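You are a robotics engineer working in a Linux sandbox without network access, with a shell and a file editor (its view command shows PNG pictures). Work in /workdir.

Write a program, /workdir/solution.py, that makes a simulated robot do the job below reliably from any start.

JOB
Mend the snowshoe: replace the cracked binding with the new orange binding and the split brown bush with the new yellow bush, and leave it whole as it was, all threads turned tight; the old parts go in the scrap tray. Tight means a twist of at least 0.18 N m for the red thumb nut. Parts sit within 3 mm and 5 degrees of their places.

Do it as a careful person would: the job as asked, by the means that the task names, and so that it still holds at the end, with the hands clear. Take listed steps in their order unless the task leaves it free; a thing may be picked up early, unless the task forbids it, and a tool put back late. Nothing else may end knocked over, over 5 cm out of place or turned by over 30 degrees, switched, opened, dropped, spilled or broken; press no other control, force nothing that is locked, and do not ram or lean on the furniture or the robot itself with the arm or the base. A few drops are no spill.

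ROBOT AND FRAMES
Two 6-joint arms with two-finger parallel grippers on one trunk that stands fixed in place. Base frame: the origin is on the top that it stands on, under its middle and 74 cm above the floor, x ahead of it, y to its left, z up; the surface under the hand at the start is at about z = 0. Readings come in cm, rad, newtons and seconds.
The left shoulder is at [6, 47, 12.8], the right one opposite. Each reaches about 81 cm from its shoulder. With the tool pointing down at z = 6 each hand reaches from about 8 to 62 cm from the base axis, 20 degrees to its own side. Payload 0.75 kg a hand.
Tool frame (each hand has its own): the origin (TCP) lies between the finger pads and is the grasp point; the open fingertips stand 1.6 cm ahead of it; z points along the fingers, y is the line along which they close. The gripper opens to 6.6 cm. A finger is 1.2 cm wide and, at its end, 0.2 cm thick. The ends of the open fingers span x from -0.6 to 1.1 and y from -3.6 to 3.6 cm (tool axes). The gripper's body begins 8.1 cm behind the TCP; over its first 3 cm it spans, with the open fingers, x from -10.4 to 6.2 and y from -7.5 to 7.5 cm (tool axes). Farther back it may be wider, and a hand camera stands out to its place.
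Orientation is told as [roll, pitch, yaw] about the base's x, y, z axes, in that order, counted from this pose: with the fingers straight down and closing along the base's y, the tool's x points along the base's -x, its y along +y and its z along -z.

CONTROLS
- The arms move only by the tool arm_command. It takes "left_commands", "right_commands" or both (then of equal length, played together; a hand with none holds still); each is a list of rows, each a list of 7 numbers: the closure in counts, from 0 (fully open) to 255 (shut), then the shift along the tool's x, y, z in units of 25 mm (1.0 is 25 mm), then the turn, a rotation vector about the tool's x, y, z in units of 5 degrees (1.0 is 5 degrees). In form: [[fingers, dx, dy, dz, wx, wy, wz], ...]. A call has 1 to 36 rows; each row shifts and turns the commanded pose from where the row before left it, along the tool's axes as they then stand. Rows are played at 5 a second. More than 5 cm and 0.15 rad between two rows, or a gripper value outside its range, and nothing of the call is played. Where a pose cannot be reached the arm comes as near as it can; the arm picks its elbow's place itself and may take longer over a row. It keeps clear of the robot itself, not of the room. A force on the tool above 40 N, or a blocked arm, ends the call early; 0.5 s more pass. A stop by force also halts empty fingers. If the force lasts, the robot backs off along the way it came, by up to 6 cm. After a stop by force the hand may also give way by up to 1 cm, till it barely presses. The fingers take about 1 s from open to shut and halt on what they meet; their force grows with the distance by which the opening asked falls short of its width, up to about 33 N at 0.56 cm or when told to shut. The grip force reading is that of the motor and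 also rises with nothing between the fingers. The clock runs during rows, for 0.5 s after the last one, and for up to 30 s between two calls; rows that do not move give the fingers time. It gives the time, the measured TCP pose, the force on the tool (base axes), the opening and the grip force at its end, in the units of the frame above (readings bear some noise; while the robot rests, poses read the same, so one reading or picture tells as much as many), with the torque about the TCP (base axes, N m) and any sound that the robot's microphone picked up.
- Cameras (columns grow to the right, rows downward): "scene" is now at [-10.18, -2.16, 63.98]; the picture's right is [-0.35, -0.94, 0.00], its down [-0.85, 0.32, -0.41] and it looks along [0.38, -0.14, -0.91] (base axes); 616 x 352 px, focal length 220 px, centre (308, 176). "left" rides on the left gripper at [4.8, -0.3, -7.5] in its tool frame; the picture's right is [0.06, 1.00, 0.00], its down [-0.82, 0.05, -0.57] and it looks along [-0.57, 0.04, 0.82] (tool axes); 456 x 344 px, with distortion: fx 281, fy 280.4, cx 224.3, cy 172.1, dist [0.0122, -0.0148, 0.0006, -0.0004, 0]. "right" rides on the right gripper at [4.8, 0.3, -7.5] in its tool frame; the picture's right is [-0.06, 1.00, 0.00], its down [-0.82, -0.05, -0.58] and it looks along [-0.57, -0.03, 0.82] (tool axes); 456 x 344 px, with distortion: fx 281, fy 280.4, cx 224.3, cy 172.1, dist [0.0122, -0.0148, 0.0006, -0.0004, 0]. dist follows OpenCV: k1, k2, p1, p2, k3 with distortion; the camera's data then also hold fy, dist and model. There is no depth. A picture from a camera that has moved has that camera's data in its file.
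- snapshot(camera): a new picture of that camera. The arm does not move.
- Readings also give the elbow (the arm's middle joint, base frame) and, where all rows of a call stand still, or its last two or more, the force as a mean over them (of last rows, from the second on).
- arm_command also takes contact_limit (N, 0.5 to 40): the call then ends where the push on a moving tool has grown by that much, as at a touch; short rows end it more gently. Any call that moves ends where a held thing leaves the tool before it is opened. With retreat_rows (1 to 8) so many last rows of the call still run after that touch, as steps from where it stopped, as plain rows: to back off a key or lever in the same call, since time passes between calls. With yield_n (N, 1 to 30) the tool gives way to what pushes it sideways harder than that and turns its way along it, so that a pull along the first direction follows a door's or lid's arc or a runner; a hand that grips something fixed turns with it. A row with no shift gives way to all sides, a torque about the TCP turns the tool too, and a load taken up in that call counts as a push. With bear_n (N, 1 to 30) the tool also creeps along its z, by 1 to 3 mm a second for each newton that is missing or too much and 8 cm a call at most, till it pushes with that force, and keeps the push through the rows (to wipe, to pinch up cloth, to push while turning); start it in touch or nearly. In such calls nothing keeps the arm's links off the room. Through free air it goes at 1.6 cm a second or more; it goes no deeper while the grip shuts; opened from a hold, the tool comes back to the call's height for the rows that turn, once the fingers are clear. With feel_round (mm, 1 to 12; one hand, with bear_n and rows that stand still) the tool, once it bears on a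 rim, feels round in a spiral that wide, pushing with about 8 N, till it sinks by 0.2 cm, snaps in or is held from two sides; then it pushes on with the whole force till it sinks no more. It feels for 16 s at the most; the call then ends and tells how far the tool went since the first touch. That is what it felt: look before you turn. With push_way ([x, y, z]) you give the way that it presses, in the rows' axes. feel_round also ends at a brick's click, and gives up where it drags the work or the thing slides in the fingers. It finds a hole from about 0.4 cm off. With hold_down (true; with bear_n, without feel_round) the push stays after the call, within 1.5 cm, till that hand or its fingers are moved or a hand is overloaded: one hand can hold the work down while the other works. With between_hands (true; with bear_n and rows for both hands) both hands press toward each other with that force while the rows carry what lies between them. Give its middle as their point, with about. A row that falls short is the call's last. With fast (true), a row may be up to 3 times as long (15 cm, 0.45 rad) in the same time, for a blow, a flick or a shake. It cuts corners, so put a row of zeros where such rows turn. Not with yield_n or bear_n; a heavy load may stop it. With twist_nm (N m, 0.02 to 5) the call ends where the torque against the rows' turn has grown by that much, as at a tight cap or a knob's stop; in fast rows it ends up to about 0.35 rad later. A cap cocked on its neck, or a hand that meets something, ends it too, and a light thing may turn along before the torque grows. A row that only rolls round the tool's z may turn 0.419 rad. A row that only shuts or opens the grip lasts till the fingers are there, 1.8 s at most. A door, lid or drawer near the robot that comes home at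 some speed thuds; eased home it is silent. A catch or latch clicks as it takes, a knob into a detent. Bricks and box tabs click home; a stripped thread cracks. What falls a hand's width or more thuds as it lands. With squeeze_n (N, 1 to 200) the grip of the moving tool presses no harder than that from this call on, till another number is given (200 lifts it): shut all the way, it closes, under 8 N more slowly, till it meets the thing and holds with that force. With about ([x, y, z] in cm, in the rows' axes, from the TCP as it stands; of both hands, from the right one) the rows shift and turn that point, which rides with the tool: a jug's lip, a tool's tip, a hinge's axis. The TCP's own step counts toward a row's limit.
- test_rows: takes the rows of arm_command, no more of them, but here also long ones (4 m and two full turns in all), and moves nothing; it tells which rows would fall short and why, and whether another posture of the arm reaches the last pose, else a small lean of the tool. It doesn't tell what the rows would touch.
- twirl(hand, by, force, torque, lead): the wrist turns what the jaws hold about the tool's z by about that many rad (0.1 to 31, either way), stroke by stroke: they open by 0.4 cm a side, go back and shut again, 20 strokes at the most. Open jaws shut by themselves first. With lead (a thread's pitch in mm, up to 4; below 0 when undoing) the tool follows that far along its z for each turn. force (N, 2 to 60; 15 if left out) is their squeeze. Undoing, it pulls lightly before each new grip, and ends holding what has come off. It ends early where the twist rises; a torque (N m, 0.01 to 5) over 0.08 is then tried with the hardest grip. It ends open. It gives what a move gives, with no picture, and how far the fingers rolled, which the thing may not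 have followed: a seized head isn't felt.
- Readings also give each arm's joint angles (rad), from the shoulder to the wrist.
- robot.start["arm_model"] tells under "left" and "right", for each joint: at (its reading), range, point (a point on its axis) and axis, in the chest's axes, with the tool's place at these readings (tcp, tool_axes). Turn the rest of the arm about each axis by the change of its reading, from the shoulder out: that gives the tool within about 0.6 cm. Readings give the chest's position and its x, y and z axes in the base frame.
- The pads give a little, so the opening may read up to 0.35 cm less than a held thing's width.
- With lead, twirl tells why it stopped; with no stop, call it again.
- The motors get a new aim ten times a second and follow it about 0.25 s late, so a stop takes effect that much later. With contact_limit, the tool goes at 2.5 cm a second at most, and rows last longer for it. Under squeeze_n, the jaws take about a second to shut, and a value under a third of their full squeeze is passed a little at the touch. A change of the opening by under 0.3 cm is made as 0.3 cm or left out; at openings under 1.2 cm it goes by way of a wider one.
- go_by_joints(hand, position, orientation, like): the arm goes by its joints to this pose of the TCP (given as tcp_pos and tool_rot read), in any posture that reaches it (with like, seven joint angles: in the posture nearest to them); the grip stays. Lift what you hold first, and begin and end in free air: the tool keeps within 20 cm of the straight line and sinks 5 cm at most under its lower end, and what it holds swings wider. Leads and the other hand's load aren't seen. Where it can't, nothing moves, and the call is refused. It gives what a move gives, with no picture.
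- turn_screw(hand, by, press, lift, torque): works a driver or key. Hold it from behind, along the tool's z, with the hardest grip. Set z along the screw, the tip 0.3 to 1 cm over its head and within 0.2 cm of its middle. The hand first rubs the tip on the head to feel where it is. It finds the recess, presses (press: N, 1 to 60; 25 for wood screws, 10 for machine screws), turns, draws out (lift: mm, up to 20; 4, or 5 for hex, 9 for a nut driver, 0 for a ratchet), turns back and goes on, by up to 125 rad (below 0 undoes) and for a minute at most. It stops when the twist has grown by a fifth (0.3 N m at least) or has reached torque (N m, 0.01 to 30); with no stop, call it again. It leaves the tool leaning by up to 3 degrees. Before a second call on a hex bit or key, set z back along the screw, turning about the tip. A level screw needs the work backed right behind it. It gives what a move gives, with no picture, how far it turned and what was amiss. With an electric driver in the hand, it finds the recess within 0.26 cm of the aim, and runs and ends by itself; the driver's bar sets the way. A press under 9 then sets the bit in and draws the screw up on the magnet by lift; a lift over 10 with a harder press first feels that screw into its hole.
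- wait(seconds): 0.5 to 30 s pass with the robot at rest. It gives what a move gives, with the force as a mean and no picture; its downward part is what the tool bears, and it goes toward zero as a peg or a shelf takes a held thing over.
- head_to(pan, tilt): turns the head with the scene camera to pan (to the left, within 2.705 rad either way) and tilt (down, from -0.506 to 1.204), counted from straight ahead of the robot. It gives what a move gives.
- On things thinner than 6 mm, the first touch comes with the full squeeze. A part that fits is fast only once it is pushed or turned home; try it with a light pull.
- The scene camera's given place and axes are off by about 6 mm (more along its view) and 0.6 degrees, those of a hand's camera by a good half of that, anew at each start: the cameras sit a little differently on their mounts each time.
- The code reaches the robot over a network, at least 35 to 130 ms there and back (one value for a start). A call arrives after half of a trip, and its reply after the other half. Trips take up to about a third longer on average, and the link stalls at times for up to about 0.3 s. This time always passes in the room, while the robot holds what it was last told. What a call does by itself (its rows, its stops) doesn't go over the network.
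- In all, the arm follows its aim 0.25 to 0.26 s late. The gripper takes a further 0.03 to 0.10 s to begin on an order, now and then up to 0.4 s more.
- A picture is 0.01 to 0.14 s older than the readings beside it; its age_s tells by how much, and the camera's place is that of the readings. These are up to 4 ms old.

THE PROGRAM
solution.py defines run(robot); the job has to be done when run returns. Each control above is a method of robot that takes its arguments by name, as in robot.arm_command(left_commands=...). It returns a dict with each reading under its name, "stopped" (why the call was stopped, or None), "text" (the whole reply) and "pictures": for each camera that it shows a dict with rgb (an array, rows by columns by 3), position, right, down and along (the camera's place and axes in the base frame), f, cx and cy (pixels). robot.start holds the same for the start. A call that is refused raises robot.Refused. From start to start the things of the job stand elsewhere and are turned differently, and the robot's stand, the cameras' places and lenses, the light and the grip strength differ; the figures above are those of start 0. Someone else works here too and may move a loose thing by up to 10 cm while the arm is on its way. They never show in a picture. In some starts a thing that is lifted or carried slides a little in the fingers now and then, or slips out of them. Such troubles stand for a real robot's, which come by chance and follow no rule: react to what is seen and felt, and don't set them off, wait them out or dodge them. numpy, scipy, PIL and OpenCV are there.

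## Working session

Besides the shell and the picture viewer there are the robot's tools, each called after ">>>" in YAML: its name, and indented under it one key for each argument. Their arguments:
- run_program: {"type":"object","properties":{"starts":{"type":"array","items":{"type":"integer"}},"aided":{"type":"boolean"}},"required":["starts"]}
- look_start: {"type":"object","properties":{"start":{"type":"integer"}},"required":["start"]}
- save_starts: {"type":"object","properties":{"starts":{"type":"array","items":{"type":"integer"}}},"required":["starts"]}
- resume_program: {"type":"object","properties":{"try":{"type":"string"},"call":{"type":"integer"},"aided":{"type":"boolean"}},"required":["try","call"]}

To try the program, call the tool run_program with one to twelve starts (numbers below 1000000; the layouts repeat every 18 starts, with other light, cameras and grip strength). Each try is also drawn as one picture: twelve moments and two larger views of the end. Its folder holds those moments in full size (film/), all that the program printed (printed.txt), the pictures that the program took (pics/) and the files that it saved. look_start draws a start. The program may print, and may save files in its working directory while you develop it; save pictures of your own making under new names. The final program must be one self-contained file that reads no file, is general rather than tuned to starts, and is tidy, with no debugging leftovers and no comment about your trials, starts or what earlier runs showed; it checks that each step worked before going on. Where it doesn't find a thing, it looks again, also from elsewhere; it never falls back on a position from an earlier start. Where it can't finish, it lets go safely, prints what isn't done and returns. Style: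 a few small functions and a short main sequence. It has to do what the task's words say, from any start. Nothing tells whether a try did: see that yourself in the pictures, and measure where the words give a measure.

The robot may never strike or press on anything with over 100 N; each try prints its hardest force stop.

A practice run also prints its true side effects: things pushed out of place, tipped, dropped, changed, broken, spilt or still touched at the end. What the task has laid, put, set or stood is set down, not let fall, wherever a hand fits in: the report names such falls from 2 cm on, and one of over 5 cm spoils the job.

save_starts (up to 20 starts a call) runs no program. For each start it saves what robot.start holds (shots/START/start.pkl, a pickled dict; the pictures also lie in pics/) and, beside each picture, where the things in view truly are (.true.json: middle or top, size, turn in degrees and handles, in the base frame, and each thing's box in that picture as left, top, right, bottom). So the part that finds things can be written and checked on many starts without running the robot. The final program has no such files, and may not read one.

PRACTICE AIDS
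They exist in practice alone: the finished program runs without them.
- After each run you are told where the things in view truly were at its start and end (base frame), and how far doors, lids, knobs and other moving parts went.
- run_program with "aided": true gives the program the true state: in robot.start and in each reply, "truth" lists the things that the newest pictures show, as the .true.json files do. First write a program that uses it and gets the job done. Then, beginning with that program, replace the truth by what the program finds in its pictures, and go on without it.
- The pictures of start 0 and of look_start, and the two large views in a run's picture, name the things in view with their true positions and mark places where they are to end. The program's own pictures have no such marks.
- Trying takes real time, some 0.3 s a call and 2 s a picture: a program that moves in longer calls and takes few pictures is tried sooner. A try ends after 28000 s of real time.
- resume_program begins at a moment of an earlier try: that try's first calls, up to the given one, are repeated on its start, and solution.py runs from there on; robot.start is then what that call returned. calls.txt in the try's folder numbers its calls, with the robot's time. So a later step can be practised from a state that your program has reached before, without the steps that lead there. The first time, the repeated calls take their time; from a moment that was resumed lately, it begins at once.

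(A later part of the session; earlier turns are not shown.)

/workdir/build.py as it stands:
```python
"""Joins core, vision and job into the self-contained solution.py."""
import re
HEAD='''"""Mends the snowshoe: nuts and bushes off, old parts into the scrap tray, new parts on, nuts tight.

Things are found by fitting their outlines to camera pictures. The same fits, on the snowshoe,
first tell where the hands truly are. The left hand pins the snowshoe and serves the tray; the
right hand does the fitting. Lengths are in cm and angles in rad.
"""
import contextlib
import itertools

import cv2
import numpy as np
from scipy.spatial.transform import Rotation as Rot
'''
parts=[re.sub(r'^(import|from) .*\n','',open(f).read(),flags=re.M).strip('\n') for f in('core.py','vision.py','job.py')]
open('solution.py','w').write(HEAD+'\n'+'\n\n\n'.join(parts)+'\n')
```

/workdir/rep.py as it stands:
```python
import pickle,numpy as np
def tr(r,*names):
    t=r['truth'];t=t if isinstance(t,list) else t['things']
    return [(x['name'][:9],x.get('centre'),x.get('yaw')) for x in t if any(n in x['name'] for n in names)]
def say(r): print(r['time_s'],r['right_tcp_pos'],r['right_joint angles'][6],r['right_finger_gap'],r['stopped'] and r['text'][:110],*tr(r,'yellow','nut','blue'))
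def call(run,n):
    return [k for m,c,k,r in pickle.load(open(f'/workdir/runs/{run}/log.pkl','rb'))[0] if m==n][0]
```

```bash
cd /workdir && cat core.py && cat dev.py && cat stub.sh
```

```text
import numpy as np
from scipy.spatial.transform import Rotation as Rot

# ---------------------------------------------------------------- the arms

DOWN = np.diag([-1., 1, -1])
LINK_TO_TOOL = np.array([[0., 0, 1], [0, 1, 0], [-1, 0, 0]])
UP = np.array([0., 0, 1])
STRETCHED = .3              # the least bend of an elbow


def turn(vector):
    return Rot.from_rotvec(vector).as_matrix()


def turn_of(matrix):
    return Rot.from_matrix(matrix).as_rotvec()


def facing(yaw, pitch=0.):
    return turn(UP * yaw) @ turn([0, pitch, 0]) @ DOWN


def placed(pose):
    """Axes and origin of poses [x, y, z, tilt about x, tilt about y, yaw]."""
    return turn(pose[..., 3:] * [1, 1, 0]) @ turn(pose[..., 3:] * UP), pose[..., :3]


def pose_of(rot, origin):
    tilt = np.cross(UP, rot[:, 2])
    tilt *= np.arccos(np.clip(rot[2, 2], -1, 1)) / (np.linalg.norm(tilt) + 1e-9)
    return np.r_[origin, tilt + UP * turn_of(turn(-tilt) @ rot)]


class Arm:
    """One arm: q are its joints as read, offset what these readings are off by, aim the joints as commanded."""

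    def __init__(self, robot, side):
        self.robot, self.side = robot, side
        model = robot.start['arm_model'][side]
        chain = np.array([model['point'][i] for i in (1, 3, 5)] + [model['tcp']])
        self.shoulder = chain[0] + np.round(robot.start['chest position'], 1)
        self.links = np.linalg.norm(np.diff(chain, axis=0), axis=1)
        self.offset, self.mount = np.zeros(6), np.zeros(6)
        self.closure, self.load, self.grasp, self.other = 0, None, None, None
        self.read(robot.start)
        self.aim = self.ik(self.fk(self.q)[0] + .45 * UP, DOWN)

    def fk(self, q):
        upper = Rot.from_euler('ZY', q[..., :2]).as_matrix()
        fore = upper @ turn(q[..., 2:3] * [0, 1, 0])
        hand = fore @ Rot.from_euler('XYX', q[..., 3:]).as_matrix()
        pos = self.shoulder + sum(l * r[..., 0] for l, r in zip(self.links, (upper, fore, hand)))
        return pos, hand @ LINK_TO_TOOL

    def ik(self, pos, rot):
        a, b, c = self.links
        x, y, z = pos - c * rot[:, 2] - self.shoulder
        bend = np.arccos(np.clip((x * x + y * y + z * z - a * a - b * b) / (2 * a * b), -1, 1))
        lift = -np.arctan2(z, np.hypot(x, y)) - np.arctan2(b * np.sin(bend), a + b * np.cos(bend))
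        fore = Rot.from_euler('ZY', [np.arctan2(y, x), lift + bend]).as_matrix()
        wrist = Rot.from_matrix(fore.T @ rot @ LINK_TO_TOOL.T).as_euler('XYX')
        return np.r_[np.arctan2(y, x), lift, bend, wrist]

    def read(self, reply):
        self.reply = reply
        rot = Rot.from_euler('xyz', reply[self.side + '_tool_rot']).as_matrix() @ DOWN
        self.q = self.ik(np.array(reply[self.side + '_tcp_pos']), rot)
        self.gap = reply[self.side + '_finger_gap']

    @property
    def pose(self):
        return self.fk(self.q + self.offset)

    def joints(self, pos, rot):
        """Readings that put the tool at a pose; beyond its reach the tool leans outward."""
        pos = np.array(pos, float)
        across = np.cross(pos - self.shoulder, UP)
        for lean in np.arange(0, .8, .004):
            q = self.ik(pos, turn(across * lean / np.linalg.norm(across)) @ rot) - self.offset
            if min(q[2], q[2] + self.offset[2]) > STRETCHED:
                break
        q[5] = (q[5] + np.pi) % (2 * np.pi) - np.pi
        return q

    def lead(self, q, way):
        """How far the command has to run ahead of joints that go a way, against their friction and their load."""
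        fore = self.links[1] * np.cos(q[1] + q[2]) / 40
        whole = fore + self.links[0] * np.cos(q[1]) / 40
        return (way * np.array([2, 17 * whole, 11 * fore, 2.5, 4, 3]) - [0, 15 * whole, 3 * fore, 0, 0, 0]) / 1000

    def send(self, rows, **options):
        for i in range(0, len(rows), 36):
            batch = [[self.closure, *map(float, row)] for row in rows[i:i + 36]]
            reply = self.robot.arm_command(**{self.side + '_commands': batch}, **options)
            stopped = reply['stopped'] or 'now the measured' in reply['text']
            self.read(reply)
            self.other.read(reply)
            if stopped:
                self.other.aim = self.other.q.copy()
            if stopped or self.side + ' hand out of reach' in reply['text']:
                self.aim = self.q.copy()
                return False
        return True

    def play(self, aims, rest=1, **options):
        pos, rot = self.fk(np.array([self.aim, *aims]))
        back = rot[:-1].transpose(0, 2, 1)
        shifts = np.einsum('nij,nj->ni', back, np.diff(pos, axis=0)) / 2.5
        turns = np.degrees(turn_of(back @ rot[1:])) / 5
        self.aim = aims[-1].copy()
        return self.send([*np.round(np.c_[shifts, turns], 7), *np.zeros((rest, 6))], **options)

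    def line(self, goal, step):
        ends = self.fk(np.array([self.q, goal]) + self.offset)[0] - self.shoulder
        polar = np.c_[np.hypot(*ends.T[:2]), np.arctan2(ends[:, 1], ends[:, 0]), ends[:, 2]]
        length = np.linalg.norm(np.diff(polar, axis=0) * [1, polar[:, 0].max(), 1])
        d = goal - self.q
        swing = abs(d[5] - d[0]) + abs(d[3]) + abs(d[1] + d[2] + d[4])
        path = [self.q]
        for f in np.linspace(0, 1, int(max(length / step, swing / .125)) + 2)[1:]:
            r, angle, z = polar[0] + f * (polar[1] - polar[0])
            pos = self.shoulder + [r * np.cos(angle), r * np.sin(angle), z]
            path.append(self.joints(pos, self.fk(self.q + f * d + self.offset)[1]))

    def follow(self, path, rest=2, free=True, **options):
        """Leads the joints along a path. In free air, where they end also tells where the command truly stands."""
        way, aims = np.zeros(6), []
        moving = np.ptp(path, axis=0) > 5e-4
        for before, after in zip(path, path[1:]):
            way = np.where(moving & (abs(after - before) > 5e-5), np.sign(after - before), way)
            aims += [np.where(way, q + self.lead(q, way), self.aim) for q in ([after] if aims else [before, after])]
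        done = self.play(aims, rest, **options)
        if done and free:
            self.aim += .6 * abs(way) * (self.q - path[-1])
        return done

    def move(self, pos, rot, step=3., **options):
        """Goes to a pose. A stretched arm's friction reads as a stopping force, so it goes on while it gains ground."""
        while True:
            to_go = np.linalg.norm(self.pose[0] - pos)
            done = self.follow(self.line(self.joints(pos, rot), step), **options)
            if done or self.q[2] > 2 * STRETCHED or np.linalg.norm(self.pose[0] - pos) > to_go - .2:
                return done

    def settle(self, pos, rot, step=.4, **options):
        """Moves to a pose, and again where it lands a little off it."""
        for _ in range(3):
            self.move(pos, rot, step, **options)
            if self.is_at(pos) or self.pose[0][2] > pos[2] + .8:
                break

    def is_at(self, pos):
        return np.linalg.norm((self.pose[0] - pos) / [.12, .12, .25]) < 1

    def press(self, depth):
        """Aims under what the hand rests on; it pushes with some 20 N for each cm."""
        pos, rot = self.pose
        self.move(pos - depth * UP, rot, .4, free=False, rest=0)

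    def relax(self):
        """Takes the strain off the joints, so that the hand neither presses nor creeps."""
        self.play([self.q + self.lead(self.q, 0)], 0)

    def roll(self, to, pace=.41, rest=1, **options):
        n = int(abs(to - self.aim[5]) / pace) + 1
        return self.play(np.linspace(self.aim, np.r_[self.aim[:5], to], n + 1)[1:], rest, **options)

    def jaws(self, closure, squeeze=200):
        self.closure = closure
        self.send(np.zeros((1, 6)), squeeze_n=squeeze)

    def hold(self, thing):
        (pos, rot), (axes, origin) = self.pose, placed(thing.pose)
        self.load, self.grasp = thing, (rot.T @ axes, (origin - pos) @ rot)

    def load_pose(self):
        pos, rot = self.pose
        return pose_of(rot @ self.grasp[0], pos + rot @ self.grasp[1])

    def hand_for(self, pose):
        """The hand's pose that brings the held thing to a pose."""
        axes, origin = placed(pose)
        rot = axes @ self.grasp[0].T
        return origin - rot @ self.grasp[1], rot
"""Dev harness: runs job steps with a log file, checkpoints and truth comparisons."""
import collections, pickle, traceback, functools, copy
import job, vision, core
from job import *
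np.set_printoptions(precision=2, suppress=True, linewidth=250)
class Log:
    def __init__(s, robot, n=0):
        s.r=robot; s.start=robot.start; s.Refused=robot.Refused; s.n=n; s.t=robot.start['time_s']; s.log=[]; s.truth=[]; s.f=open('log.txt','w'); s.depth=0; s.views=[]
    def say(s,*a): print(f'{s.n:4d} {s.t:6.1f}','  '*s.depth,*a,file=s.f,flush=True)
    def __getattr__(s,n):
        if n.startswith('__'): raise AttributeError(n)
        def f(**k):
            r=getattr(s.r,n)(**k); s.n+=1; s.t=r.get('time_s',s.t)
            if 'truth' in r: tr=r['truth']; s.truth=[t for t in (tr if isinstance(tr,list) else tr['things']) if 'centre' in t]
            s.log.append((s.n,n,k,{a:b for a,b in r.items() if a!='pictures'}))
            for l in r['text'].split('\n'):
                if n!='snapshot' and l and not l.startswith(('time_s','left_','right_','chest','head','left joints allow','right joints allow','stops so far')): s.say('!!',l[:200])
            return r
        return f
NAMES={'snowshoe':('blue snowshoe',4.6,None),'orange binding':('orange binding',3.5,2.7),'cracked binding':('cracked binding',3.5,2.7),'scrap tray':('scrap tray',0,None),'nut':('red thumb nut',0,.75),'new bush':('yellow bush',0,.6),'sound bush':('yellow bush',0,.6),'split bush':('brown bush',0,.6)}
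def true_pose(R,thing):
    n,off,h=NAMES[thing.name];c=[t for t in R.truth if n in t['name']]
    if not c: return None
    t=min(c,key=lambda t:span(np.array(t['centre']),thing.pose));y=np.radians(t['yaw']+90)
    return np.r_[np.array(t['centre'][:2])-off*np.array([-np.sin(y),np.cos(y)]),0 if h is None else t['centre'][2]-h,np.radians(t.get('tilt',0)),0,y]
def hand(a):
    p,r=a.pose;x=a.reply
    return f"{a.side[0]} {p} tilt{np.round(np.degrees(r[:2,2]),1)} q5={a.q[5]:.2f} e={np.round(1000*(a.aim-a.q)).astype(int)} Fz={x[a.side+'_contact_force'][2]} Tz={x[a.side+'_ft_torque'][2]} gap={a.gap}"
def instrument(R,bench):
    def wrap(mod,name,after=None,enter=True):
        f=getattr(mod,name)
        @functools.wraps(f)
        def g(*a,**k):
            if enter: R.say(name,*[x.name if isinstance(x,Thing) else x.side if isinstance(x,Arm) else np.round(x,2) for x in a if isinstance(x,(Thing,Arm,np.ndarray))]);R.depth+=1
            try: out=f(*a,**k)
            except Exception as e:
                if enter: R.say('raised',repr(e))
                raise
            finally: R.depth-=enter
            if after: after(out,*a,**k)
            return out
        setattr(mod,name,g)
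    def fitted(out,t,v,*a,**k):
        p=true_pose(R,t);v.arm and R.views.append((R.n,v.arm.side,v.q,v.arm.gap,v.arm.offset.copy(),v.arm.mount.copy(),t.name,t.pose.copy(),out,bench.shoe.pose.copy(),R.truth))
        R.say(f'fit {t.name} {out:.2f}',t.pose[:3],np.round(np.degrees(t.pose[3:]),1),'' if p is None else f'err {np.round(10*(t.pose-p)[:3],1)} truetilt {np.degrees(p[3]):.0f}')
    for n in 'survey find sight_shoe calibrate grasp set_down slip_on scrap mount pin_shoe drag_shoe unscrew screw_on is_seated fasten park put_aside'.split(): wrap(job,n)
    wrap(job,'fit',fitted,False);wrap(job,'fit_any_way',lambda out,t,v,*a:fitted(out,t,v),False)
    wrap(job,'search',lambda out,t,v,reach,sw: (reach>1 or out<.3) and R.say(f'search {t.name} r{reach} {out:.2f}',t.pose[[0,1,5]]),False)
    wrap(job,'adjust',lambda out,*a: R.say(f'adjust {out:.2f}',bench.shoe.pose[[0,1,5]]),False)
    wrap(Arm,'move',lambda out,a,p,*x,**k: R.say('mv',hand(a),'miss',np.round(10*(a.pose[0]-p),1)),False)
    wrap(Arm,'roll',lambda out,a,*x,**k: R.say('roll',hand(a)),False)
    wrap(Arm,'jaws',lambda out,a,c,*x,**k: c==255 and R.say('shut',hand(a)),False)
def state(b):
    i=b.things.index
    return copy.deepcopy(dict(arms=[{k:(i(v) if k=='load' and v else v) for k,v in a.__dict__.items() if k not in('robot','other')} for a in b.arms],poses=[t.pose for t in b.things],seats={i(t):s for t,s in b.seats.items()},mounted=[i(t) for t in b.mounted],home=b.home))
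def restore(b,s):
    for a,d in zip(b.arms,s['arms']): a.__dict__.update(d)
    for t,p in zip(b.things,s['poses']): t.pose=p
    b.seats={b.things[i]:x for i,x in s['seats'].items()};b.mounted={b.things[i] for i in s['mounted']};b.home=s.get('home',b.shoe.pose-s.get('dragged',np.zeros(6)))
def injector(R,mode,seed):
    """Practice only: lets each part go once on its way from its seat and once on its way back."""
    rng=np.random.default_rng(seed);done=set();send=Arm.send
    def faulty(a,rows,**o):
        t=a.load;rows=np.array(rows)
        if t and a.closure==255 and (mode!='bind' or 'binding' in t.name and a.pose[0][2]>11):
            lift=rows[:,2].sum()<-1.2 and np.linalg.norm(rows[:,:2].sum(0))<1;carry=np.linalg.norm(rows[:,:2].sum(0))>3
            key=(id(t),R.step,a.side)
            if key not in done and (lift if mode=='lift' else carry) and rng.random()<(.5 if mode=='carry' else 1):
                done.add(key);k=int(rng.integers(4,7)) if mode=='lift' else int(rng.uniform(.2,1)*len(rows))
                R.say('INJECT',t.name,k,len(rows));slack=int(255*(1-(a.gap+.75)/6.6))
                batch=[[slack if k<=i<k+3 else 255,*map(float,r)] for i,r in enumerate([*rows[:min(30,k+3)],*np.zeros((5,6))])]
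                reply=R.arm_command(**{a.side+'_commands':batch})
                for x in(a,a.other):
                    x.read(reply)
                    if reply['stopped'] or len(rows)>min(30,k+3): x.aim=x.q.copy()
                tr=[x for x in R.truth if NAMES[t.name][0] in x['name']];R.say('LANDED',*[(x['centre'],x.get('tilt')) for x in tr])
                return False
        return send(a,rows,**o)
    Arm.send=faulty
def go(robot,first=0,last=99,source=None,extra=None,inject=None,prepare=None):
    n=0
    if source:
        n,s,model=pickle.load(open(f'/workdir/runs/{source}/ck{first}.pkl','rb'));robot.start.setdefault('arm_model',model)
    R=Log(robot,n);b=Bench(R)
    if source: restore(b,s)
    for h in b.heights.values(): h+=[3.72]*(first>1)
    if prepare:
        for a in b.arms: a.read(robot.start)
        prepare(b,R)
    instrument(R,b);marks=[]
    if inject=='trust':
        seated=job.is_seated
        def lenient(bench,part):
            was=part in bench.mounted
            if not seated(bench,part) and was and part not in bench.nuts: R.say('DOUBT',part.name);print('doubt',part.name,R.n);bench.mounted.add(part)
            return part in bench.mounted
        job.is_seated=lenient;inject=None
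    if inject=='steal':
        mounted=job.mount;stolen=set()
        def stealing(bench,thing):
            mounted(bench,thing)
            if thing is (bench.old_bush,bench.new_bush)[int(100*abs(robot.start['left_tcp_pos'][0]))%2] and not stolen:
                stolen.add(thing);R.say('STEAL',thing.name);print('steal',thing.name,R.n)
                job.park(bench,thing);thing.pose=bench.seat(thing);bench.mounted.add(thing)
        job.mount=stealing;inject=None
    if inject=='miss':
        seen=collections.Counter();grip=job.grip_nut;when=int(100*abs(robot.start['left_tcp_pos'][0]))%7+2
        def faulty(arm,nut):
            seen[id(nut),R.step]+=1
            if seen[id(nut),R.step]==when: raise Missed('pretended')
            grip(arm,nut)
        job.grip_nut=faulty
    elif inject: injector(R,inject,int(100*abs(robot.start['left_tcp_pos'][0])))
    try:
        for k,step in list(enumerate(job.STEPS))[first:last]:
            pickle.dump((R.n,state(b),robot.start['arm_model']),open(f'ck{k}.pkl','wb'));R.say('=====',k,step.__name__);marks.append(f'{k}@{R.n}')
            R.step=k;step(b)
        if extra: extra(b,R)
        print('done',R.n,R.t,*marks)
    except Exception as e:
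        print('FAILED',R.n,R.t,repr(e),*marks);R.say(traceback.format_exc())
    try:
        if last==99: clear_hands(b)
    finally: pickle.dump((R.log,R.views),open('log.pkl','wb'))
#!/bin/bash
# stub.sh "args for dev.go"
printf "import sys; sys.path.insert(0,'/workdir')\nimport dev\ndef run(robot): dev.go(robot$1)\n" > /workdir/solution.py
```

```bash
cd /workdir && cat vision.py
```

```text
import cv2
from core import *

# ---------------------------------------------------------------- shapes
# A shape is a list of (silhouette, colour). A silhouette takes the eye's place and gives
# outline points with their directions, the thing lying to the left. Lengths are in cm.


def mirrored(half):
    """Closes the right half of an outline."""
    half = np.array(half, float)
    return np.r_[half, half[::-1] * np.r_[-1, np.ones(half.shape[1] - 1)]]


def circle(radius, n=31):
    angles = np.arange(n) * 2 * np.pi / n
    return radius * np.c_[np.cos(angles), np.sin(angles)]


def spread(corners, gap, margin=0., closed=True):
    """Points along a polygon's sides, each with the direction of its side."""
    points, ways = [], []
    for a, b in zip(corners, np.roll(corners, -1, axis=0) if closed else corners[1:]):
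        length = np.linalg.norm(b - a)
        n = max(round((length - 2 * margin) / gap), 1)
        along = margin + (np.arange(n) + .5) / n * (length - 2 * margin)
        points += [a + (b - a) * s / length for s in along]
        ways += [(b - a) / length] * n
    return np.array(points), np.array(ways)


def prism(corners, low, high, gap=.4, margin=0., closed=True):
    """An upright prism: the foot of the walls that face the eye, the rim of the others."""
    points, ways = spread(np.array(corners, float), gap, margin, closed)

    def silhouette(eye):
        to_eye = eye[:2] - points
        faces_eye = to_eye[:, 0] * ways[:, 1] > to_eye[:, 1] * ways[:, 0]
        return np.c_[points, np.where(faces_eye, low, high)], np.c_[ways, 0 * faces_eye]
    return silhouette


def tube(corners, radius):
    points, ways = spread(corners, .5, .8)
    points, ways = np.r_[points, points], np.r_[ways, -ways]

    def silhouette(eye):
        out = np.cross(ways, eye - points)
        return points + radius * out / np.linalg.norm(out, axis=1, keepdims=True), ways
    return silhouette


def ledge(a, b, low, high):
    return prism([a, b], low, high, .25, closed=False)


def ring(radius, low, high, bore, colour):
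    return [(prism(circle(radius), low, high), colour), (prism(circle(bore, 14)[::-1], high, high), 'light')]


FINGER = np.array([[-1.574, 1.782, 2], [-.884, .022, -1.671], [.072, -.044, -1.52], [1.266, .272, 2]])
SHOE = [(tube(mirrored([[1.79, -16.82, 4.28], [5.2, -14.01, 2.67], [7.79, -8.56, .85], [8.81, -1.49, .81],
                        [8.59, 10.47, .8], [5.8, 21.47, .77], [2.2, 25.97, .77]]), .742), 'blue'),
        *[(ledge([x, 3.98], [x + 4, 3.98], .91, 1.24), 'grey') for x in (-7.4, 3.4)],
        *[(ledge([x, -8.55], [x - 3.2, -8.55], .64, 1.3), 'grey') for x in (-3.4, 6.6)]]
SOLE = prism(mirrored([[1.3, -6.5], [2.79, -4.9], [2.89, -1.38], [7.11, -1.38], [7.11, 1.38], [2.9, 1.38],
                       [2.76, 11.5], [1.3, 13.5]]), 0, .5, .3, .2)
HEEL_CUP = prism(mirrored([[2.72, 10.6], [2.38, 12.73], [.93, 13.56]]), 3.48, 3.48, .35, .25, closed=False)
BUCKLE = prism(mirrored([[1.08, 4.36], [1.08, 6.04]]), 5.15, 5.42, .2, .2)
TRAY = [(prism(mirrored([[12.5, -9.5], [13.5, -8.5], [13.5, 8.5], [12.5, 9.5]]), 0, 3.5, 1.), 'grey')]
NUT = ring(1.27, .37, 1.5, .31, 'red')
BUSH_WALL = [(prism(circle(1.1, 60)[19:42], 0, 0, closed=False), 'shaded yellow')]

# ---------------------------------------------------------------- seeing

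WOOD = np.array([1, .78, .48])


def balanced(rgb):
    """Takes the colour cast out of a picture, going by the wood in it."""
    pixels = rgb[::4, ::4].reshape(-1, 3)
    pixels = pixels[(pixels[:, 0] > 70) & (pixels[:, 0] < 250)]
    hues = pixels / pixels[:, :1]
    hues = hues[(abs(hues - WOOD) < [1, .15, .22]).all(1)]
    return rgb * np.float32(WOOD / np.median(hues, axis=0)) if len(hues) > 200 else rgb


def tint(rgb, colour):
    """How strongly pixels have the colour; a thing stands out from its ground by 1 or more."""
    light = rgb.max(-1) + 10
    r, g, b = np.moveaxis(rgb, -1, 0) / light
    shade, glare = np.log(265 / light), np.clip((rgb[..., 0] - 240) / 10, 0, 1)
    return np.maximum(0, {'blue': lambda: (b - r - .05) / .2,
                          'red': lambda: (r - 2 * g + b - .1) / .2,
                          'yellow': lambda: (2 * g - r - b - .1) / .15,
                          'shaded yellow': lambda: (g - b - .25) / .15,
                          'orange': lambda: (2 * r - 3 * g + b - .05 - 15 / light) / .2 + 1.2 * glare,
                          'brown': lambda: shade / .3 * (r - b > .2) * (g - b < .42) * (r - g < .45),
                          'grey': lambda: (.72 - abs(r - b + .07)) / .15,
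                          'pale grey': lambda: np.minimum(.72 - abs(r - b + .07), .6) / .15 + (2 - shade) / .3,
                          'light': lambda: (2 - shade) / .25,
                          'wood': lambda: (r - b - .08) / .12}[colour]())


class Thing:
    """grip is where the TCP goes to hold it, width the jaws' opening then, squeeze what it bears without squashing."""

    def __init__(self, name, shape, pose=(0, 0, 0, 0, 0, 0), grip=(0, 0, 2), width=0., squeeze=200):
        self.name, self.shape, self.pose = name, shape, np.array(pose, float)
        self.grip, self.width, self.squeeze = np.array(grip, float), width, squeeze
        self.plan = shape[0][0](UP * 1e3)[0][:, :2]
        self.round = np.ptp(self.plan) < 3

    def at(self, *point):
        rot, origin = placed(self.pose)
        return origin + rot @ point

    def middle(self):
        return self.at(*self.plan.mean(0), 0)

    def footprint(self):
        return self.plan @ turn(UP * self.pose[5])[:2, :2].T + self.pose[:2]

    def outlines(self, view):
        rot, origin = placed(self.pose)
        eye = (view.frame()[1] - origin) @ rot
        return [(*silhouette(eye), colour) for silhouette, colour in self.shape]


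class View:
    """A picture. A hand's camera is placed by the arm's present calibration."""

    def __init__(self, picture, arm=None):
        self.picture, self.arm = picture, arm
        self.rgb = balanced(cv2.GaussianBlur(picture['rgb'].astype(np.float32), (0, 0), .6))
        self.axes = Rot.from_matrix(np.transpose([picture[k] for k in ('right', 'down', 'along')])).as_matrix()
        self.eye = np.array(picture['position'], float)
        self.free = np.pad(np.ones(np.subtract(self.rgb.shape[:2], 8), np.float32), 4)
        if arm:
            self.q = arm.q.copy()
            pos, rot = arm.fk(self.q)
            self.axes, self.eye = rot.T @ self.axes, (self.eye - pos) @ rot
            self.mask_fingers()

    def mask_fingers(self):
        pos, rot = self.arm.pose
        for side in (1, -1):
            corners = self.project((FINGER + [0, self.arm.gap / 2, 0]) * [1, side, 1], pose_of(rot @ DOWN, pos))
            corners[[0, 3]] += 20 * (corners[[0, 3]] - corners[[1, 2]])
            cv2.fillPoly(self.free, [np.int32(corners)], 0)
            cv2.polylines(self.free, [np.int32(corners)], False, 0, 5)

    def frame(self):
        if not self.arm:
            return self.axes, self.eye
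        pos, rot = self.arm.fk(self.q + self.arm.offset)
        return rot @ turn(self.arm.mount[3:]) @ self.axes, pos + rot @ (self.eye + self.arm.mount[:3])

    def project(self, points, pose):
        """Pixels of points that are given in the frame of a pose, or of each of many poses."""
        (axes, eye), (rot, origin), lens = self.frame(), placed(pose), self.picture
        seen = points @ (rot.swapaxes(-1, -2) @ axes) + ((origin - eye) @ axes)[..., None, :]
        x, y = (np.clip(seen[..., i] / np.maximum(seen[..., 2], 1), -1.6, 1.6) for i in (0, 1))
        k1, k2, p1, p2, _ = lens.get('dist', np.zeros(5))
        r2 = x * x + y * y
        bend = 1 + r2 * (k1 + r2 * k2) + 2 * (p1 * y + p2 * x)
        return np.stack([(x * bend + p2 * r2) * lens['f'] + lens['cx'],
                         (y * bend + p1 * r2) * lens.get('fy', lens['f']) + lens['cy']], -1)

    def normals(self, points, ways, pose):
        """Pixels of outline points, the outward direction at each, and the pixels to a cm there."""
        pixels = self.project(points, pose)
        along = (self.project(points + .02 * ways, pose) - pixels) / .02
        scale = np.linalg.norm(along, axis=-1, keepdims=True) + 1e-6
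        return pixels, along[..., ::-1] * [-1, 1] / scale, scale


def sample(image, pixels):
    return cv2.remap(image, pixels.astype(np.float32), None, cv2.INTER_LINEAR)


def search(thing, view, reach, swing):
    """Moves the thing, by up to reach and swing, to where its colour stands out along most of its outline."""
    points, ways, colour = thing.outlines(view)[0]
    points, ways = (part[::len(part) // 70 + 1] for part in (points, ways))
    mine = tint(view.rgb, colour)
    inside, outside = mine * view.free, mine + 9 * (1 - view.free)
    rng = np.random.default_rng(0)
    span = np.array([reach, reach, 0, 0, 0, swing])
    poses = thing.pose + span * rng.uniform(-1, 1, (int(np.clip(reach ** 2 * (20 + 40 * swing), 600, 20000)), 6))
    for step in (1.5, .8, .4, .2, .1):
        pixels, out, scale = view.normals(points, ways, poses)
        lead = sample(inside, pixels - .45 * scale * out) - sample(outside, pixels + .6 * scale * out)
        score = np.clip(lead, 0, 1).mean(1)
        best = poses[np.argsort(-score)[:30]]
        jitter = np.minimum(span, step * np.array([1, 1, 0, 0, 0, .12])) * rng.normal(size=(600, 6))
        poses = np.r_[best, np.repeat(best, 20, axis=0) + jitter]
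    thing.pose = best[0]
    return score.max()


def trace(view, pose, points, ways, colour, reach):
    """For each outline point: whether an edge of the colour lies within reach pixels, where, and its normal."""
    pixels, out, _ = view.normals(points, ways, pose)
    steps = np.arange(-reach - 3, reach + 3.1, .5)
    lines = pixels[:, None] + out[:, None] * steps[:, None]
    rgb, free = sample(view.rgb, lines), sample(view.free, lines)[:, 6:-6]
    mine = tint(rgb, colour)
    fits = np.clip(np.minimum(mine[:, :-12] - mine[:, 12:], 3 * (mine[:, 4:-8] - mine[:, 8:-4])), 0, 1) * free
    if colour in ('blue', 'grey'):
        fits *= tint(rgb[:, 12:], 'wood') > 1
    slope = np.linalg.norm(rgb[:, 7:-5] - rgb[:, 5:-7], axis=2)
    rows, best = np.arange(len(points)), (fits * slope)[:, 1:-1].argmax(1) + 1
    before, peak, after = (slope[rows, best + i] for i in (-1, 0, 1))
    good = (fits[rows, best] > .5) & (peak >= np.maximum(before, after)) & (peak > 6)
    shift = steps[best + 6] + .25 * (after - before) / np.maximum(2 * peak - before - after, 1e-3)
    return good, pixels + out * shift[:, None], out


def edges(thing, view, reach):
    """The thing's outline points that have an edge near them, those edges, and their normals."""
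    parts = [(part[0], *trace(view, thing.pose, *part, reach)) for part in thing.outlines(view)]
    points, good, pixels, out = map(np.concatenate, zip(*parts))
    return points[good], pixels[good], out[good]


def misfit(view, found, pose):
    points, pixels, out = found
    return ((view.project(points, pose) - pixels) * out).sum(1)


def solve(misses, x, scatter, rounds):
    """Least squares that discounts misses beyond scatter and keeps x near zero."""
    for _ in range(rounds):
        miss = misses(x)
        slope = np.array([misses(x + nudge) - miss for nudge in 1e-3 * np.eye(len(x))]) / 1e-3
        weighted = slope / (scatter ** 2 + miss ** 2)
        x = x - np.linalg.solve(weighted @ slope.T + np.eye(len(x)), weighted @ miss + x)
    return x, abs(misses(x))


def refine(thing, view, start, slack, off):
    """Draws the outline from a start onto the edges within off cm; gives the share of it that fits, and the pose."""
    thing.pose, x = start, np.zeros(6)
    widest = off * view.picture['f'] / np.linalg.norm(view.frame()[1] - start[:3])
    for reach in [*np.geomspace(max(widest, 3), 2, 5).round(), 2]:
        found = edges(thing, view, reach)
        x, misses = solve(lambda x: misfit(view, found, start + slack * x), x, .3 * reach, 3)
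        thing.pose = start + slack * x
    return (misses < 1.2).sum() / sum(len(part[0]) for part in thing.outlines(view)), thing.pose


def keep_best(thing, tries):
    share, thing.pose = max(tries, key=lambda one: one[0])
    return share


def fit(thing, view, slack, off=.7):
    """Mends a pose that is up to off cm wrong, each part by about its slack; gives the share of outline that fits."""
    start = thing.pose
    return keep_best(thing, [refine(thing, view, start, slack, reach) for reach in (off, .4 * off)])


def fit_any_way(thing, view, propped):
    """Fits a long thing as it lies and end for end, and also leaning if it may be propped up."""
    pose = thing.pose * [1, 1, propped, propped, propped, 1]
    starts = pose, pose - [0, 0, 0, 0, 0, np.copysign(np.pi, pose[5])]
    slacks = [[1, 1, .2, 0, 0, .1]] + [[1, 1, 1.5, .15, .15, .1]] * int(propped)
    return keep_best(thing, [refine(thing, view, start, slack, .7) for slack in slacks for start in starts])


def clutter(tray, view):
    """How many square cm of the tray's floor are covered by something darker or browner."""
    pixels = view.project(np.mgrid[-10:10:.25, -7:7:.25, 0:1].T[0], tray.pose)
    blue = sample(view.rgb[..., 2], pixels)[sample(view.free, pixels) == 1]
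    return (blue < .6 * np.median(blue)).sum() / 16


def adjust(arms, shoe, start, seen):
    """Finds the joint offsets, the cameras' seats and the snowshoe's place that explain all the edges seen."""
    def misses(x):
        for arm, part in zip(arms, (x[:12], x[12:24])):
            arm.offset, arm.mount = .04 * part[:6], [.4, .4, .4, .006, .006, 0] * part[6:]
        shoe.pose = start + [1.5, 1.5, 0, 0, 0, .03] * x[24:]
        return np.concatenate([misfit(*part, shoe.pose) for part in seen])
    x = np.zeros(30)
    for scatter in (30, 8, 2, 1):
        x, miss = solve(misses, x, scatter, 2)
    return np.median(miss)
```

```bash
cd /workdir && ls runs | tail -15; ls runs/060_start326 keep/326 | head -30; sed -n 335,380p runs/060_start326/calls.txt | cut -c1-150; cat devtools.py; cat un.py; cat bed.py
```

```text
059_start313
059_start314
059_start315
060_start316
060_start317
060_start318
060_start319
060_start320
060_start321
060_start322
060_start323
060_start324
060_start325
060_start326
060_start327
keep/326:
000_left.json
000_left.png
000_right.json
000_right.png
000_scene.json
000_scene.png
005_scene.json
005_scene.png
007_right.json
007_right.png
010_right.json
010_right.png
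013_right.json
013_right.png
015_right.json
015_right.png
018_right.json
018_right.png
021_right.json
021_right.png
023_right.json
023_right.png
028_left.json
028_left.png
030_left.json
030_left.png
033_left.json
033_left.png
037_left.json
335 613.5 s arm_command
336 614.6 s arm_command
337 614.7 s snapshot
338 616.1 s arm_command
339 616.2 s snapshot
340 619.0 s arm_command
341 619.1 s snapshot
342 621.9 s arm_command
343 622.9 s arm_command
344 625.4 s arm_command
345 625.5 s snapshot
346 627.7 s arm_command
347 628.4 s arm_command
348 631.2 s arm_command
349 635.1 s arm_command
350 637.1 s arm_command
351 639.0 s arm_command
352 639.1 s snapshot
353 640.7 s arm_command
354 642.7 s arm_command
355 645.2 s arm_command
356 645.2 s snapshot
357 647.6 s arm_command
358 649.4 s arm_command
359 649.4 s snapshot
360 651.1 s arm_command
361 652.4 s arm_command
362 654.4 s arm_command
363 656.7 s arm_command
364 656.8 s snapshot
365 659.1 s arm_command
366 659.9 s arm_command
367 661.1 s arm_command
368 663.3 s arm_command
369 664.6 s arm_command
370 664.7 s snapshot
371 666.1 s arm_command
372 667.0 s arm_command
373 667.1 s snapshot
374 668.5 s arm_command
375 668.6 s snapshot
376 671.4 s arm_command
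377 671.5 s snapshot
378 673.3 s arm_command
379 674.4 s arm_command
380 677.0 s arm_command
import pickle,glob,os,numpy as np,cv2
np.set_printoptions(precision=2,suppress=True,linewidth=220)
class Log:
    def __init__(s,robot,n=0):
        s.r=robot;s.start=robot.start;s.Refused=robot.Refused;s.log=[('start',{},robot.start)];s.n=n;s.t=robot.start['time_s']
    def __getattr__(s,n):
        if n.startswith('__'):raise AttributeError(n)
        def f(**k):
            r=getattr(s.r,n)(**k);s.n+=1;s.log.append((n,k,r));s.t=r.get('time_s',s.t)
            for l in r['text'].split('\n'):
                if n!='snapshot' and not l.startswith(('time_s','left_','right_','chest','head','left joints allow','right joints allow')):print(f'      |{s.n} {l}')
            return r
        return f
    def __reduce__(s): return (int,(s.n,))
    def save(s): pickle.dump(s.log,open('log.pkl','wb'))
def things(tr): return tr if isinstance(tr,list) else tr['things']
def show(a,tag,p=None):
    t,R=a.pose;r=a.reply;h=a.side
    print(f"{tag} #{a.robot.n} t={r['time_s']} p={t} tilt={np.round(np.degrees(R[:2,2]),1)} q5={a.q[5]:.2f} e={np.round(1000*(a.aim-a.q))} Fz={r[h+'_contact_force'][2]} Tz={r[h+'_ft_torque'][2]} gap={a.gap} ff={r[h+'_finger_force']}", '' if p is None else f'err={np.round(10*(t-p),1)}')
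def truth(a,*names,cam=None):
    r=a.robot.snapshot(camera=cam or a.side);out=[t for t in things(r['truth']) if 'centre' in t]
    out=[t for t in out if any(n in t['name'] for n in names)]
    print('      T',a.robot.n,'; '.join(f"{t['name']} {t['centre']} {t['yaw']:.0f} {t['tilt']}" for t in out))
    return out
def checkpoint(robot,name,state):
    pickle.dump((robot.n,state),open(f'ck_{name}.pkl','wb'));print('== checkpoint',name,robot.n,robot.t)
def restore(run,name):
    return pickle.load(open(f'/workdir/runs/{run}/ck_{name}.pkl','rb'))
"""Rebuilds bench and views of an unaided run from its kept pictures: b,view=un(start)"""
import json,pickle,os
from vt import *
import job
def un(start):
    st=pickle.load(open(f'shots/{start}/start.pkl','rb'));b=job.Bench(Fake(st))
    seat={a.side:View(st['pictures'][a.side],a) for a in b.arms}
    def view(n,side='right',gap=6.6):
        f=f'keep/{start}/{n:03d}_{side}';p=json.load(open(f+'.json'));p['rgb']=cv2.imread(f+'.png')[...,::-1].copy()
        if side=='scene': return View(p)
        a=getattr(b,side);ax=Rot.from_matrix(np.transpose([p[k] for k in('right','down','along')])).as_matrix()
        rot=ax@seat[side].axes.T;a.q=a.ik(np.array(p['position'])-rot@seat[side].eye,rot);a.gap=gap
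        return View(p,a)
    P=sorted((int(f[:3]),f[4:-4]) for f in os.listdir(f'keep/{start}') if f.endswith('.png') and f[:3]!='000')
    b.shoe.pose=np.array([35,0,0,0,0,0.]);search(b.shoe,view(*P[0]),25,.5);s0,seen=b.shoe.pose.copy(),[]
    for i,(n,side) in enumerate(P[1:14]):
        v,p=view(n,side),Thing('s',SHOE,b.shoe.pose);search(p,v,*((3,.1) if i not in(0,7) else(6,.2)))
        if fit(p,v,[1,1,2,.06,.06,.05])>.04: seen.append((v,edges(p,v,2)));sc=adjust(b.arms,b.shoe,s0,seen)
    calls=[int(l.split()[0]) for l in open(sorted(glob.glob(f'runs/*_start{start}/calls.txt'))[0]) if 'snapshot' in l]
    b.call=dict(zip([p[0] for p in P],calls))
    return b,view
from rep import *
rows=np.array(call('037_start222',553)['right_commands'])[:8]
def cmd(robot,rows,**k): return robot.arm_command(right_commands=np.array(rows,float).tolist(),**k)
def rolls(robot,name,n):
    last=None;t0=None
    for i in range(n):
        r=cmd(robot,np.tile(np.r_[rows,rows*[1,1,1,1,1,1,-1]],(2,1)));t0=t0 or r['time_s']-7
        b=[x for x in tr(r,'yellow') if x[0][0]=='y'];b=np.r_[b[0][1],b[0][2]] if b else last
        jump=last is not None and (abs(b-last)>[.15,.15,.15,1.5]).any();last=b
        if i in(0,n-1) or r['stopped'] or jump: print(name,round(r['time_s']-t0),bool(r['stopped']),b,*[x[1:] for x in tr(r,'red')],tr(r,'blue')[0][1:])
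        if r['stopped'] or abs(b[2]-3.1)>.2 or jump: return True
def lift(robot,c,d,side=0): return cmd(robot,[[c,0,side/2.5/8,-d/2.5/8,0,0,0]]*8+[[c,0,0,0,0,0,0]]*3)
def turn_nut(robot,deg):
    cmd(robot,[[255,0,0,0,0,0,0]]);n=int(abs(deg)/20)+1;cmd(robot,[[255,0,0,0,0,0,deg/5/n]]*n);cmd(robot,[[115,0,0,0,0,0,0]]);cmd(robot,[[115,0,0,0,0,0,-deg/5/n]]*n)
```

```bash
cd /workdir && cat rep.py; ls runs/060_start326; cat runs/060_start326/printed.txt; cat runs/060_start327/printed.txt; sed -n 350,375p runs/060_start327/calls.txt | tr '\n' ';'; cat bj3.py | head -50
```

```text
import pickle,numpy as np
def tr(r,*names):
    t=r['truth'];t=t if isinstance(t,list) else t['things']
    return [(x['name'][:9],x.get('centre'),x.get('yaw')) for x in t if any(n in x['name'] for n in names)]
def say(r): print(r['time_s'],r['right_tcp_pos'],r['right_joint angles'][6],r['right_finger_gap'],r['stopped'] and r['text'][:110],*tr(r,'yellow','nut','blue'))
def call(run,n):
    return [k for m,c,k,r in pickle.load(open(f'/workdir/runs/{run}/log.pkl','rb'))[0] if m==n][0]
calls.txt
film
film.png
pics
printed.txt
solution.py
Trying again: the new bush has left its seat.
Trying again: the new bush sits askew in the fingers.
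Trying again: the new bush is not under the hand.
Trying again: the new bush is not under the hand.
Trying again: the new bush is not under the hand.
Trying again: the jaws did not shut on the new bush.
Stopped: the new bush is not under the hand. Not done: fit and tighten nuts, put shoe back
Trying again: the sound bush has left its seat.
Trying again: the sound bush slipped out.
Trying again: the sound bush slipped out.
Trying again: the sound bush slipped out.
Trying again: the sound bush slipped out.
Trying again: the sound bush slipped out.
Stopped: the sound bush slipped out. Not done: fit and tighten nuts, put shoe back
350 669.9 s arm_command;351 670.0 s snapshot;352 671.9 s arm_command;353 672.7 s arm_command;354 675.3 s arm_command;355 679.2 s arm_command;356 682.4 s arm_command;357 684.6 s arm_command;358 684.7 s snapshot;359 686.2 s arm_command;360 687.6 s arm_command;361 689.6 s arm_command;362 692.0 s arm_command;363 692.1 s snapshot;364 694.8 s arm_command;365 695.7 s arm_command;366 696.7 s arm_command;367 698.9 s arm_command;368 700.3 s arm_command;369 700.4 s snapshot;370 702.7 s arm_command;371 703.8 s arm_command;372 703.9 s snapshot;373 705.4 s arm_command;374 705.5 s snapshot;375 707.0 s arm_command;"""jump rate of seated bushes by their turn against the binding, modulo a period"""
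import glob,pickle,sys,numpy as np,collections
D=[]
for pre in sys.argv[1:]:
  for f in sorted(glob.glob(f'runs/{pre}*/log.pkl')):
    try: log=pickle.load(open(f,'rb'))[0];n,c,k,r=log[1]
    except Exception: continue
    last={}
    for n,c,k,r in log:
        tr=r.get('truth');tr=tr if isinstance(tr,list) or tr is None else tr['things']
        if not tr or 'time_s' not in r: continue
        s=[t for t in tr if t['name']=='orange binding' and abs(t['centre'][2]-4.7)<.1]
        nuts=[t['centre'] for t in tr if 'nut' in t['name'] and abs(t['centre'][2]-4.4)<.16]
        for t in tr:
            if s and 'yellow bush' in t['name'] and 'centre' in t:
                free=abs(t['centre'][2]-3.1)<.15 and not any(np.linalg.norm(np.subtract(x,t['centre'])[:2])<1 for x in nuts)
                free&=np.linalg.norm(np.subtract(r['right_tcp_pos'],t['centre']))>5
                rel=int(t['yaw']-s[0]['yaw']+180)%360-180
                if free and t['name'] in last and n-last[t['name']][2]<5:
                    a,t0,_=last[t['name']];D.append((a,r['time_s']-t0,abs((rel-a+180)%360-180)>3))
                if free: last[t['name']]=(rel,r['time_s'],n)
                else: last.pop(t['name'],None)
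D=np.array(D,float);a,t,j=D.T
print(t.sum(),j.sum())
for m in range(-10,10): k=(a+10)%20-10==m;print(m,int(t[k].sum()),int(j[k].sum()),end=' | ')
print()
o=abs((a+90)%180-90)>5
for N in range(6,40):
    z=np.exp(1j*N*np.radians(a[o]));print(N,round((z.real*j[o]).sum()/j[o].sum()-(z.real*t[o]).sum()/t[o].sum(),2),end='; ')
```

```bash
cd /workdir && cat > solution.py <<'E'
def tr(r):
    t=r.get('truth') or [];t=t if isinstance(t,list) else t['things']
    return [(x['name'],x.get('centre'),x.get('yaw'),x.get('tilt')) for x in t if any(n in x['name'] for n in ('yellow','orange','blue'))]
def run(robot):
    r=robot.start
    print(r['time_s'],r['right_tcp_pos'],r['right_tool_rot'],r['right_finger_gap'],r['right_contact_force'],r['stopped'],*tr(r))
    r=robot.snapshot(camera='right');print(*tr(r))
E
for f in core vision job; do cp $f.py ${f}_v8.py; done
```

```text
(no output)
```

>>> resume_program:
  try: "060_start327"
  call: 363
  aided: true

```text
start 327: the program ran to its end; ended at 692 s after 1 calls; force stops 0; side effects: snowshoe was pushed out of place; snowshoe is still touched; bush is still touched; picture: runs/062_start327/film.png
truly, at the start (base frame, cm): orange binding middle [16.3, -28.3, 2.7], turned 68.0 degrees; yellow bush middle [37.8, 5.5, 3.1], turned -90.0 degrees; new yellow bush middle [44.9, -3.6, 0.6], turned 21.0 degrees; red thumb nut middle [37.8, 5.5, 4.4], turned -90.0 degrees; red thumb nut middle [26.2, 5.5, 4.4], turned -90.0 degrees; cracked binding middle [32.0, 9.0, 4.7], turned -90.0 degrees; split brown bush middle [26.2, 5.5, 3.1], turned -90.0 degrees; scrap tray top [44.5, 47.5, 0.4], turned -92.0 degrees; blue snowshoe middle [32.0, 10.1, 2.5], turned -90.0 degrees; snowshoe leaflet middle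 [60.9, 3.9, 13.3], turned -92.0 degrees; scrap tray middle [44.5, 47.5, 1.8], turned -92.0 degrees
truly, at the end (base frame, cm): orange binding middle [30.8, -0.9, 4.7], turned -90.0 degrees; yellow bush middle [36.5, -4.5, 4.7], turned -132.0 degrees; new yellow bush middle [25.0, -4.4, 3.1], turned -158.0 degrees; red thumb nut middle [9.4, -14.2, 0.8], turned 179.0 degrees; red thumb nut middle [15.8, -13.6, 0.8], turned 166.0 degrees; cracked binding middle [44.7, 47.5, 3.1], turned 178.0 degrees; split brown bush middle [49.9, 41.3, 1.0], turned 178.0 degrees; scrap tray top [44.5, 47.5, 0.4], turned -92.0 degrees; blue snowshoe middle [30.7, 0.2, 2.5], turned -90.0 degrees; snowshoe leaflet middle [60.9, 3.9, 13.3], turned -92.0 degrees; scrap tray middle [44.5, 47.5, 1.8], turned -92.0 degrees
692.1 [37.07, -4.91, 6.21] [-0.051, 0.008, 0.045] 2.06 [-3.5, -3.1, 3.4] None ('orange binding', [30.8, -0.9, 4.7], -90.0, 0) ('yellow bush', [36.5, -4.5, 4.7], -132.0, 1) ('new yellow bush', [25.0, -4.4, 3.1], -158.0, 0) ('blue snowshoe', [30.7, 0.2, 2.5], -90.0, 0)
('orange binding', [30.8, -0.9, 4.7], -90.0, 0) ('yellow bush', [36.5, -4.5, 4.7], -132.0, 1) ('new yellow bush', [25.0, -4.4, 3.1], -158.0, 0) ('blue snowshoe', [30.7, 0.2, 2.5], -90.0, 0)
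```

>>> resume_program:
  try: "060_start327"
  call: 364
  aided: true

```text
start 327: the program ran to its end; ended at 695 s after 1 calls; force stops 0; side effects: snowshoe was pushed out of place; snowshoe is still touched; bush is still touched; picture: runs/063_start327/film.png
truly, at the start (base frame, cm): orange binding middle [16.3, -28.3, 2.7], turned 68.0 degrees; yellow bush middle [37.8, 5.5, 3.1], turned -90.0 degrees; new yellow bush middle [44.9, -3.6, 0.6], turned 21.0 degrees; red thumb nut middle [37.8, 5.5, 4.4], turned -90.0 degrees; red thumb nut middle [26.2, 5.5, 4.4], turned -90.0 degrees; cracked binding middle [32.0, 9.0, 4.7], turned -90.0 degrees; split brown bush middle [26.2, 5.5, 3.1], turned -90.0 degrees; scrap tray top [44.5, 47.5, 0.4], turned -92.0 degrees; blue snowshoe middle [32.0, 10.1, 2.5], turned -90.0 degrees; snowshoe leaflet middle [60.9, 3.9, 13.3], turned -92.0 degrees; scrap tray middle [44.5, 47.5, 1.8], turned -92.0 degrees
truly, at the end (base frame, cm): orange binding middle [30.8, -0.9, 4.7], turned -90.0 degrees; yellow bush middle [36.5, -4.6, 3.1], turned -132.0 degrees; new yellow bush middle [25.0, -4.4, 3.1], turned -158.0 degrees; red thumb nut middle [9.4, -14.2, 0.8], turned 179.0 degrees; red thumb nut middle [15.8, -13.6, 0.8], turned 166.0 degrees; cracked binding middle [44.7, 47.5, 3.1], turned 178.0 degrees; scrap tray top [44.5, 47.5, 0.4], turned -92.0 degrees; blue snowshoe middle [30.7, 0.2, 2.5], turned -90.0 degrees; snowshoe leaflet middle [60.9, 3.9, 13.3], turned -92.0 degrees; scrap tray middle [44.5, 47.5, 1.8], turned -92.0 degrees
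694.8 [36.99, -4.94, 4.59] [-0.054, 0.009, 0.045] 2.12 [4.3, 5.7, 10.7] None ('orange binding', [30.8, -0.9, 4.7], -90.0, 0) ('yellow bush', [36.5, -4.6, 3.1], -132.0, 0) ('new yellow bush', [25.0, -4.4, 3.1], -158.0, 0) ('blue snowshoe', [30.7, 0.2, 2.5], -90.0, 0)
('orange binding', [30.8, -0.9, 4.7], -90.0, 0) ('yellow bush', [36.5, -4.6, 3.1], -132.0, 0) ('new yellow bush', [25.0, -4.4, 3.1], -158.0, 0) ('blue snowshoe', [30.7, 0.2, 2.5], -90.0, 0)
```

>>> resume_program:
  try: "060_start327"
  call: 365
  aided: true

```text
start 327: the program ran to its end; ended at 696 s after 1 calls; force stops 0; side effects: snowshoe was pushed out of place; snowshoe is still touched; bush is still touched; picture: runs/064_start327/film.png
truly, at the start (base frame, cm): orange binding middle [16.3, -28.3, 2.7], turned 68.0 degrees; yellow bush middle [37.8, 5.5, 3.1], turned -90.0 degrees; new yellow bush middle [44.9, -3.6, 0.6], turned 21.0 degrees; red thumb nut middle [37.8, 5.5, 4.4], turned -90.0 degrees; red thumb nut middle [26.2, 5.5, 4.4], turned -90.0 degrees; cracked binding middle [32.0, 9.0, 4.7], turned -90.0 degrees; split brown bush middle [26.2, 5.5, 3.1], turned -90.0 degrees; scrap tray top [44.5, 47.5, 0.4], turned -92.0 degrees; blue snowshoe middle [32.0, 10.1, 2.5], turned -90.0 degrees; snowshoe leaflet middle [60.9, 3.9, 13.3], turned -92.0 degrees; scrap tray middle [44.5, 47.5, 1.8], turned -92.0 degrees
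truly, at the end (base frame, cm): orange binding middle [30.8, -0.9, 4.7], turned -90.0 degrees; yellow bush middle [36.4, -4.6, 3.1], turned -132.0 degrees; new yellow bush middle [25.0, -4.4, 3.1], turned -158.0 degrees; red thumb nut middle [9.4, -14.2, 0.8], turned 179.0 degrees; red thumb nut middle [15.8, -13.6, 0.8], turned 166.0 degrees; cracked binding middle [44.7, 47.5, 3.1], turned 178.0 degrees; scrap tray top [44.5, 47.5, 0.4], turned -92.0 degrees; blue snowshoe middle [30.7, 0.2, 2.5], turned -90.0 degrees; snowshoe leaflet middle [60.9, 3.9, 13.3], turned -92.0 degrees; scrap tray middle [44.5, 47.5, 1.8], turned -92.0 degrees
695.7 [36.95, -4.93, 4.59] [-0.052, 0.014, 0.044] 2.12 [-0.3, -0.5, -2.1] None ('orange binding', [30.8, -0.9, 4.7], -90.0, 0) ('yellow bush', [36.4, -4.6, 3.1], -132.0, 0) ('new yellow bush', [25.0, -4.4, 3.1], -158.0, 0) ('blue snowshoe', [30.7, 0.2, 2.5], -90.0, 0)
('orange binding', [30.8, -0.9, 4.7], -90.0, 0) ('yellow bush', [36.4, -4.6, 3.1], -132.0, 0) ('new yellow bush', [25.0, -4.4, 3.1], -158.0, 0) ('blue snowshoe', [30.7, 0.2, 2.5], -90.0, 0)
```

>>> resume_program:
  try: "060_start327"
  call: 366
  aided: true

```text
start 327: the program ran to its end; ended at 697 s after 1 calls; force stops 0; side effects: snowshoe was pushed out of place; snowshoe is still touched; picture: runs/065_start327/film.png
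truly, at the start (base frame, cm): orange binding middle [16.3, -28.3, 2.7], turned 68.0 degrees; yellow bush middle [37.8, 5.5, 3.1], turned -90.0 degrees; new yellow bush middle [44.9, -3.6, 0.6], turned 21.0 degrees; red thumb nut middle [37.8, 5.5, 4.4], turned -90.0 degrees; red thumb nut middle [26.2, 5.5, 4.4], turned -90.0 degrees; cracked binding middle [32.0, 9.0, 4.7], turned -90.0 degrees; split brown bush middle [26.2, 5.5, 3.1], turned -90.0 degrees; scrap tray top [44.5, 47.5, 0.4], turned -92.0 degrees; blue snowshoe middle [32.0, 10.1, 2.5], turned -90.0 degrees; snowshoe leaflet middle [60.9, 3.9, 13.3], turned -92.0 degrees; scrap tray middle [44.5, 47.5, 1.8], turned -92.0 degrees
truly, at the end (base frame, cm): orange binding middle [30.7, -1.0, 4.7], turned -89.0 degrees; yellow bush middle [36.5, -5.0, 3.1], turned -127.0 degrees; new yellow bush middle [24.9, -4.4, 3.1], turned -158.0 degrees; red thumb nut middle [9.4, -14.2, 0.8], turned 179.0 degrees; red thumb nut middle [15.8, -13.6, 0.8], turned 166.0 degrees; cracked binding middle [44.7, 47.5, 3.1], turned 178.0 degrees; scrap tray top [44.5, 47.5, 0.4], turned -92.0 degrees; blue snowshoe middle [30.7, 0.2, 2.5], turned -90.0 degrees; snowshoe leaflet middle [60.9, 3.9, 13.3], turned -92.0 degrees; scrap tray middle [44.5, 47.5, 1.8], turned -92.0 degrees
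696.7 [36.95, -4.96, 4.58] [-0.052, 0.014, 0.044] 4.52 [0.9, 1.7, -2.2] None ('orange binding', [30.7, -1.0, 4.7], -89.0, 0) ('yellow bush', [36.5, -5.0, 3.1], -130.0, 3) ('new yellow bush', [24.9, -4.4, 3.1], -158.0, 0) ('blue snowshoe', [30.7, 0.2, 2.5], -90.0, 0)
('orange binding', [30.7, -1.0, 4.7], -89.0, 0) ('yellow bush', [36.5, -5.0, 3.1], -129.0, 3) ('new yellow bush', [24.9, -4.4, 3.1], -158.0, 0) ('blue snowshoe', [30.7, 0.2, 2.5], -90.0, 0)
```

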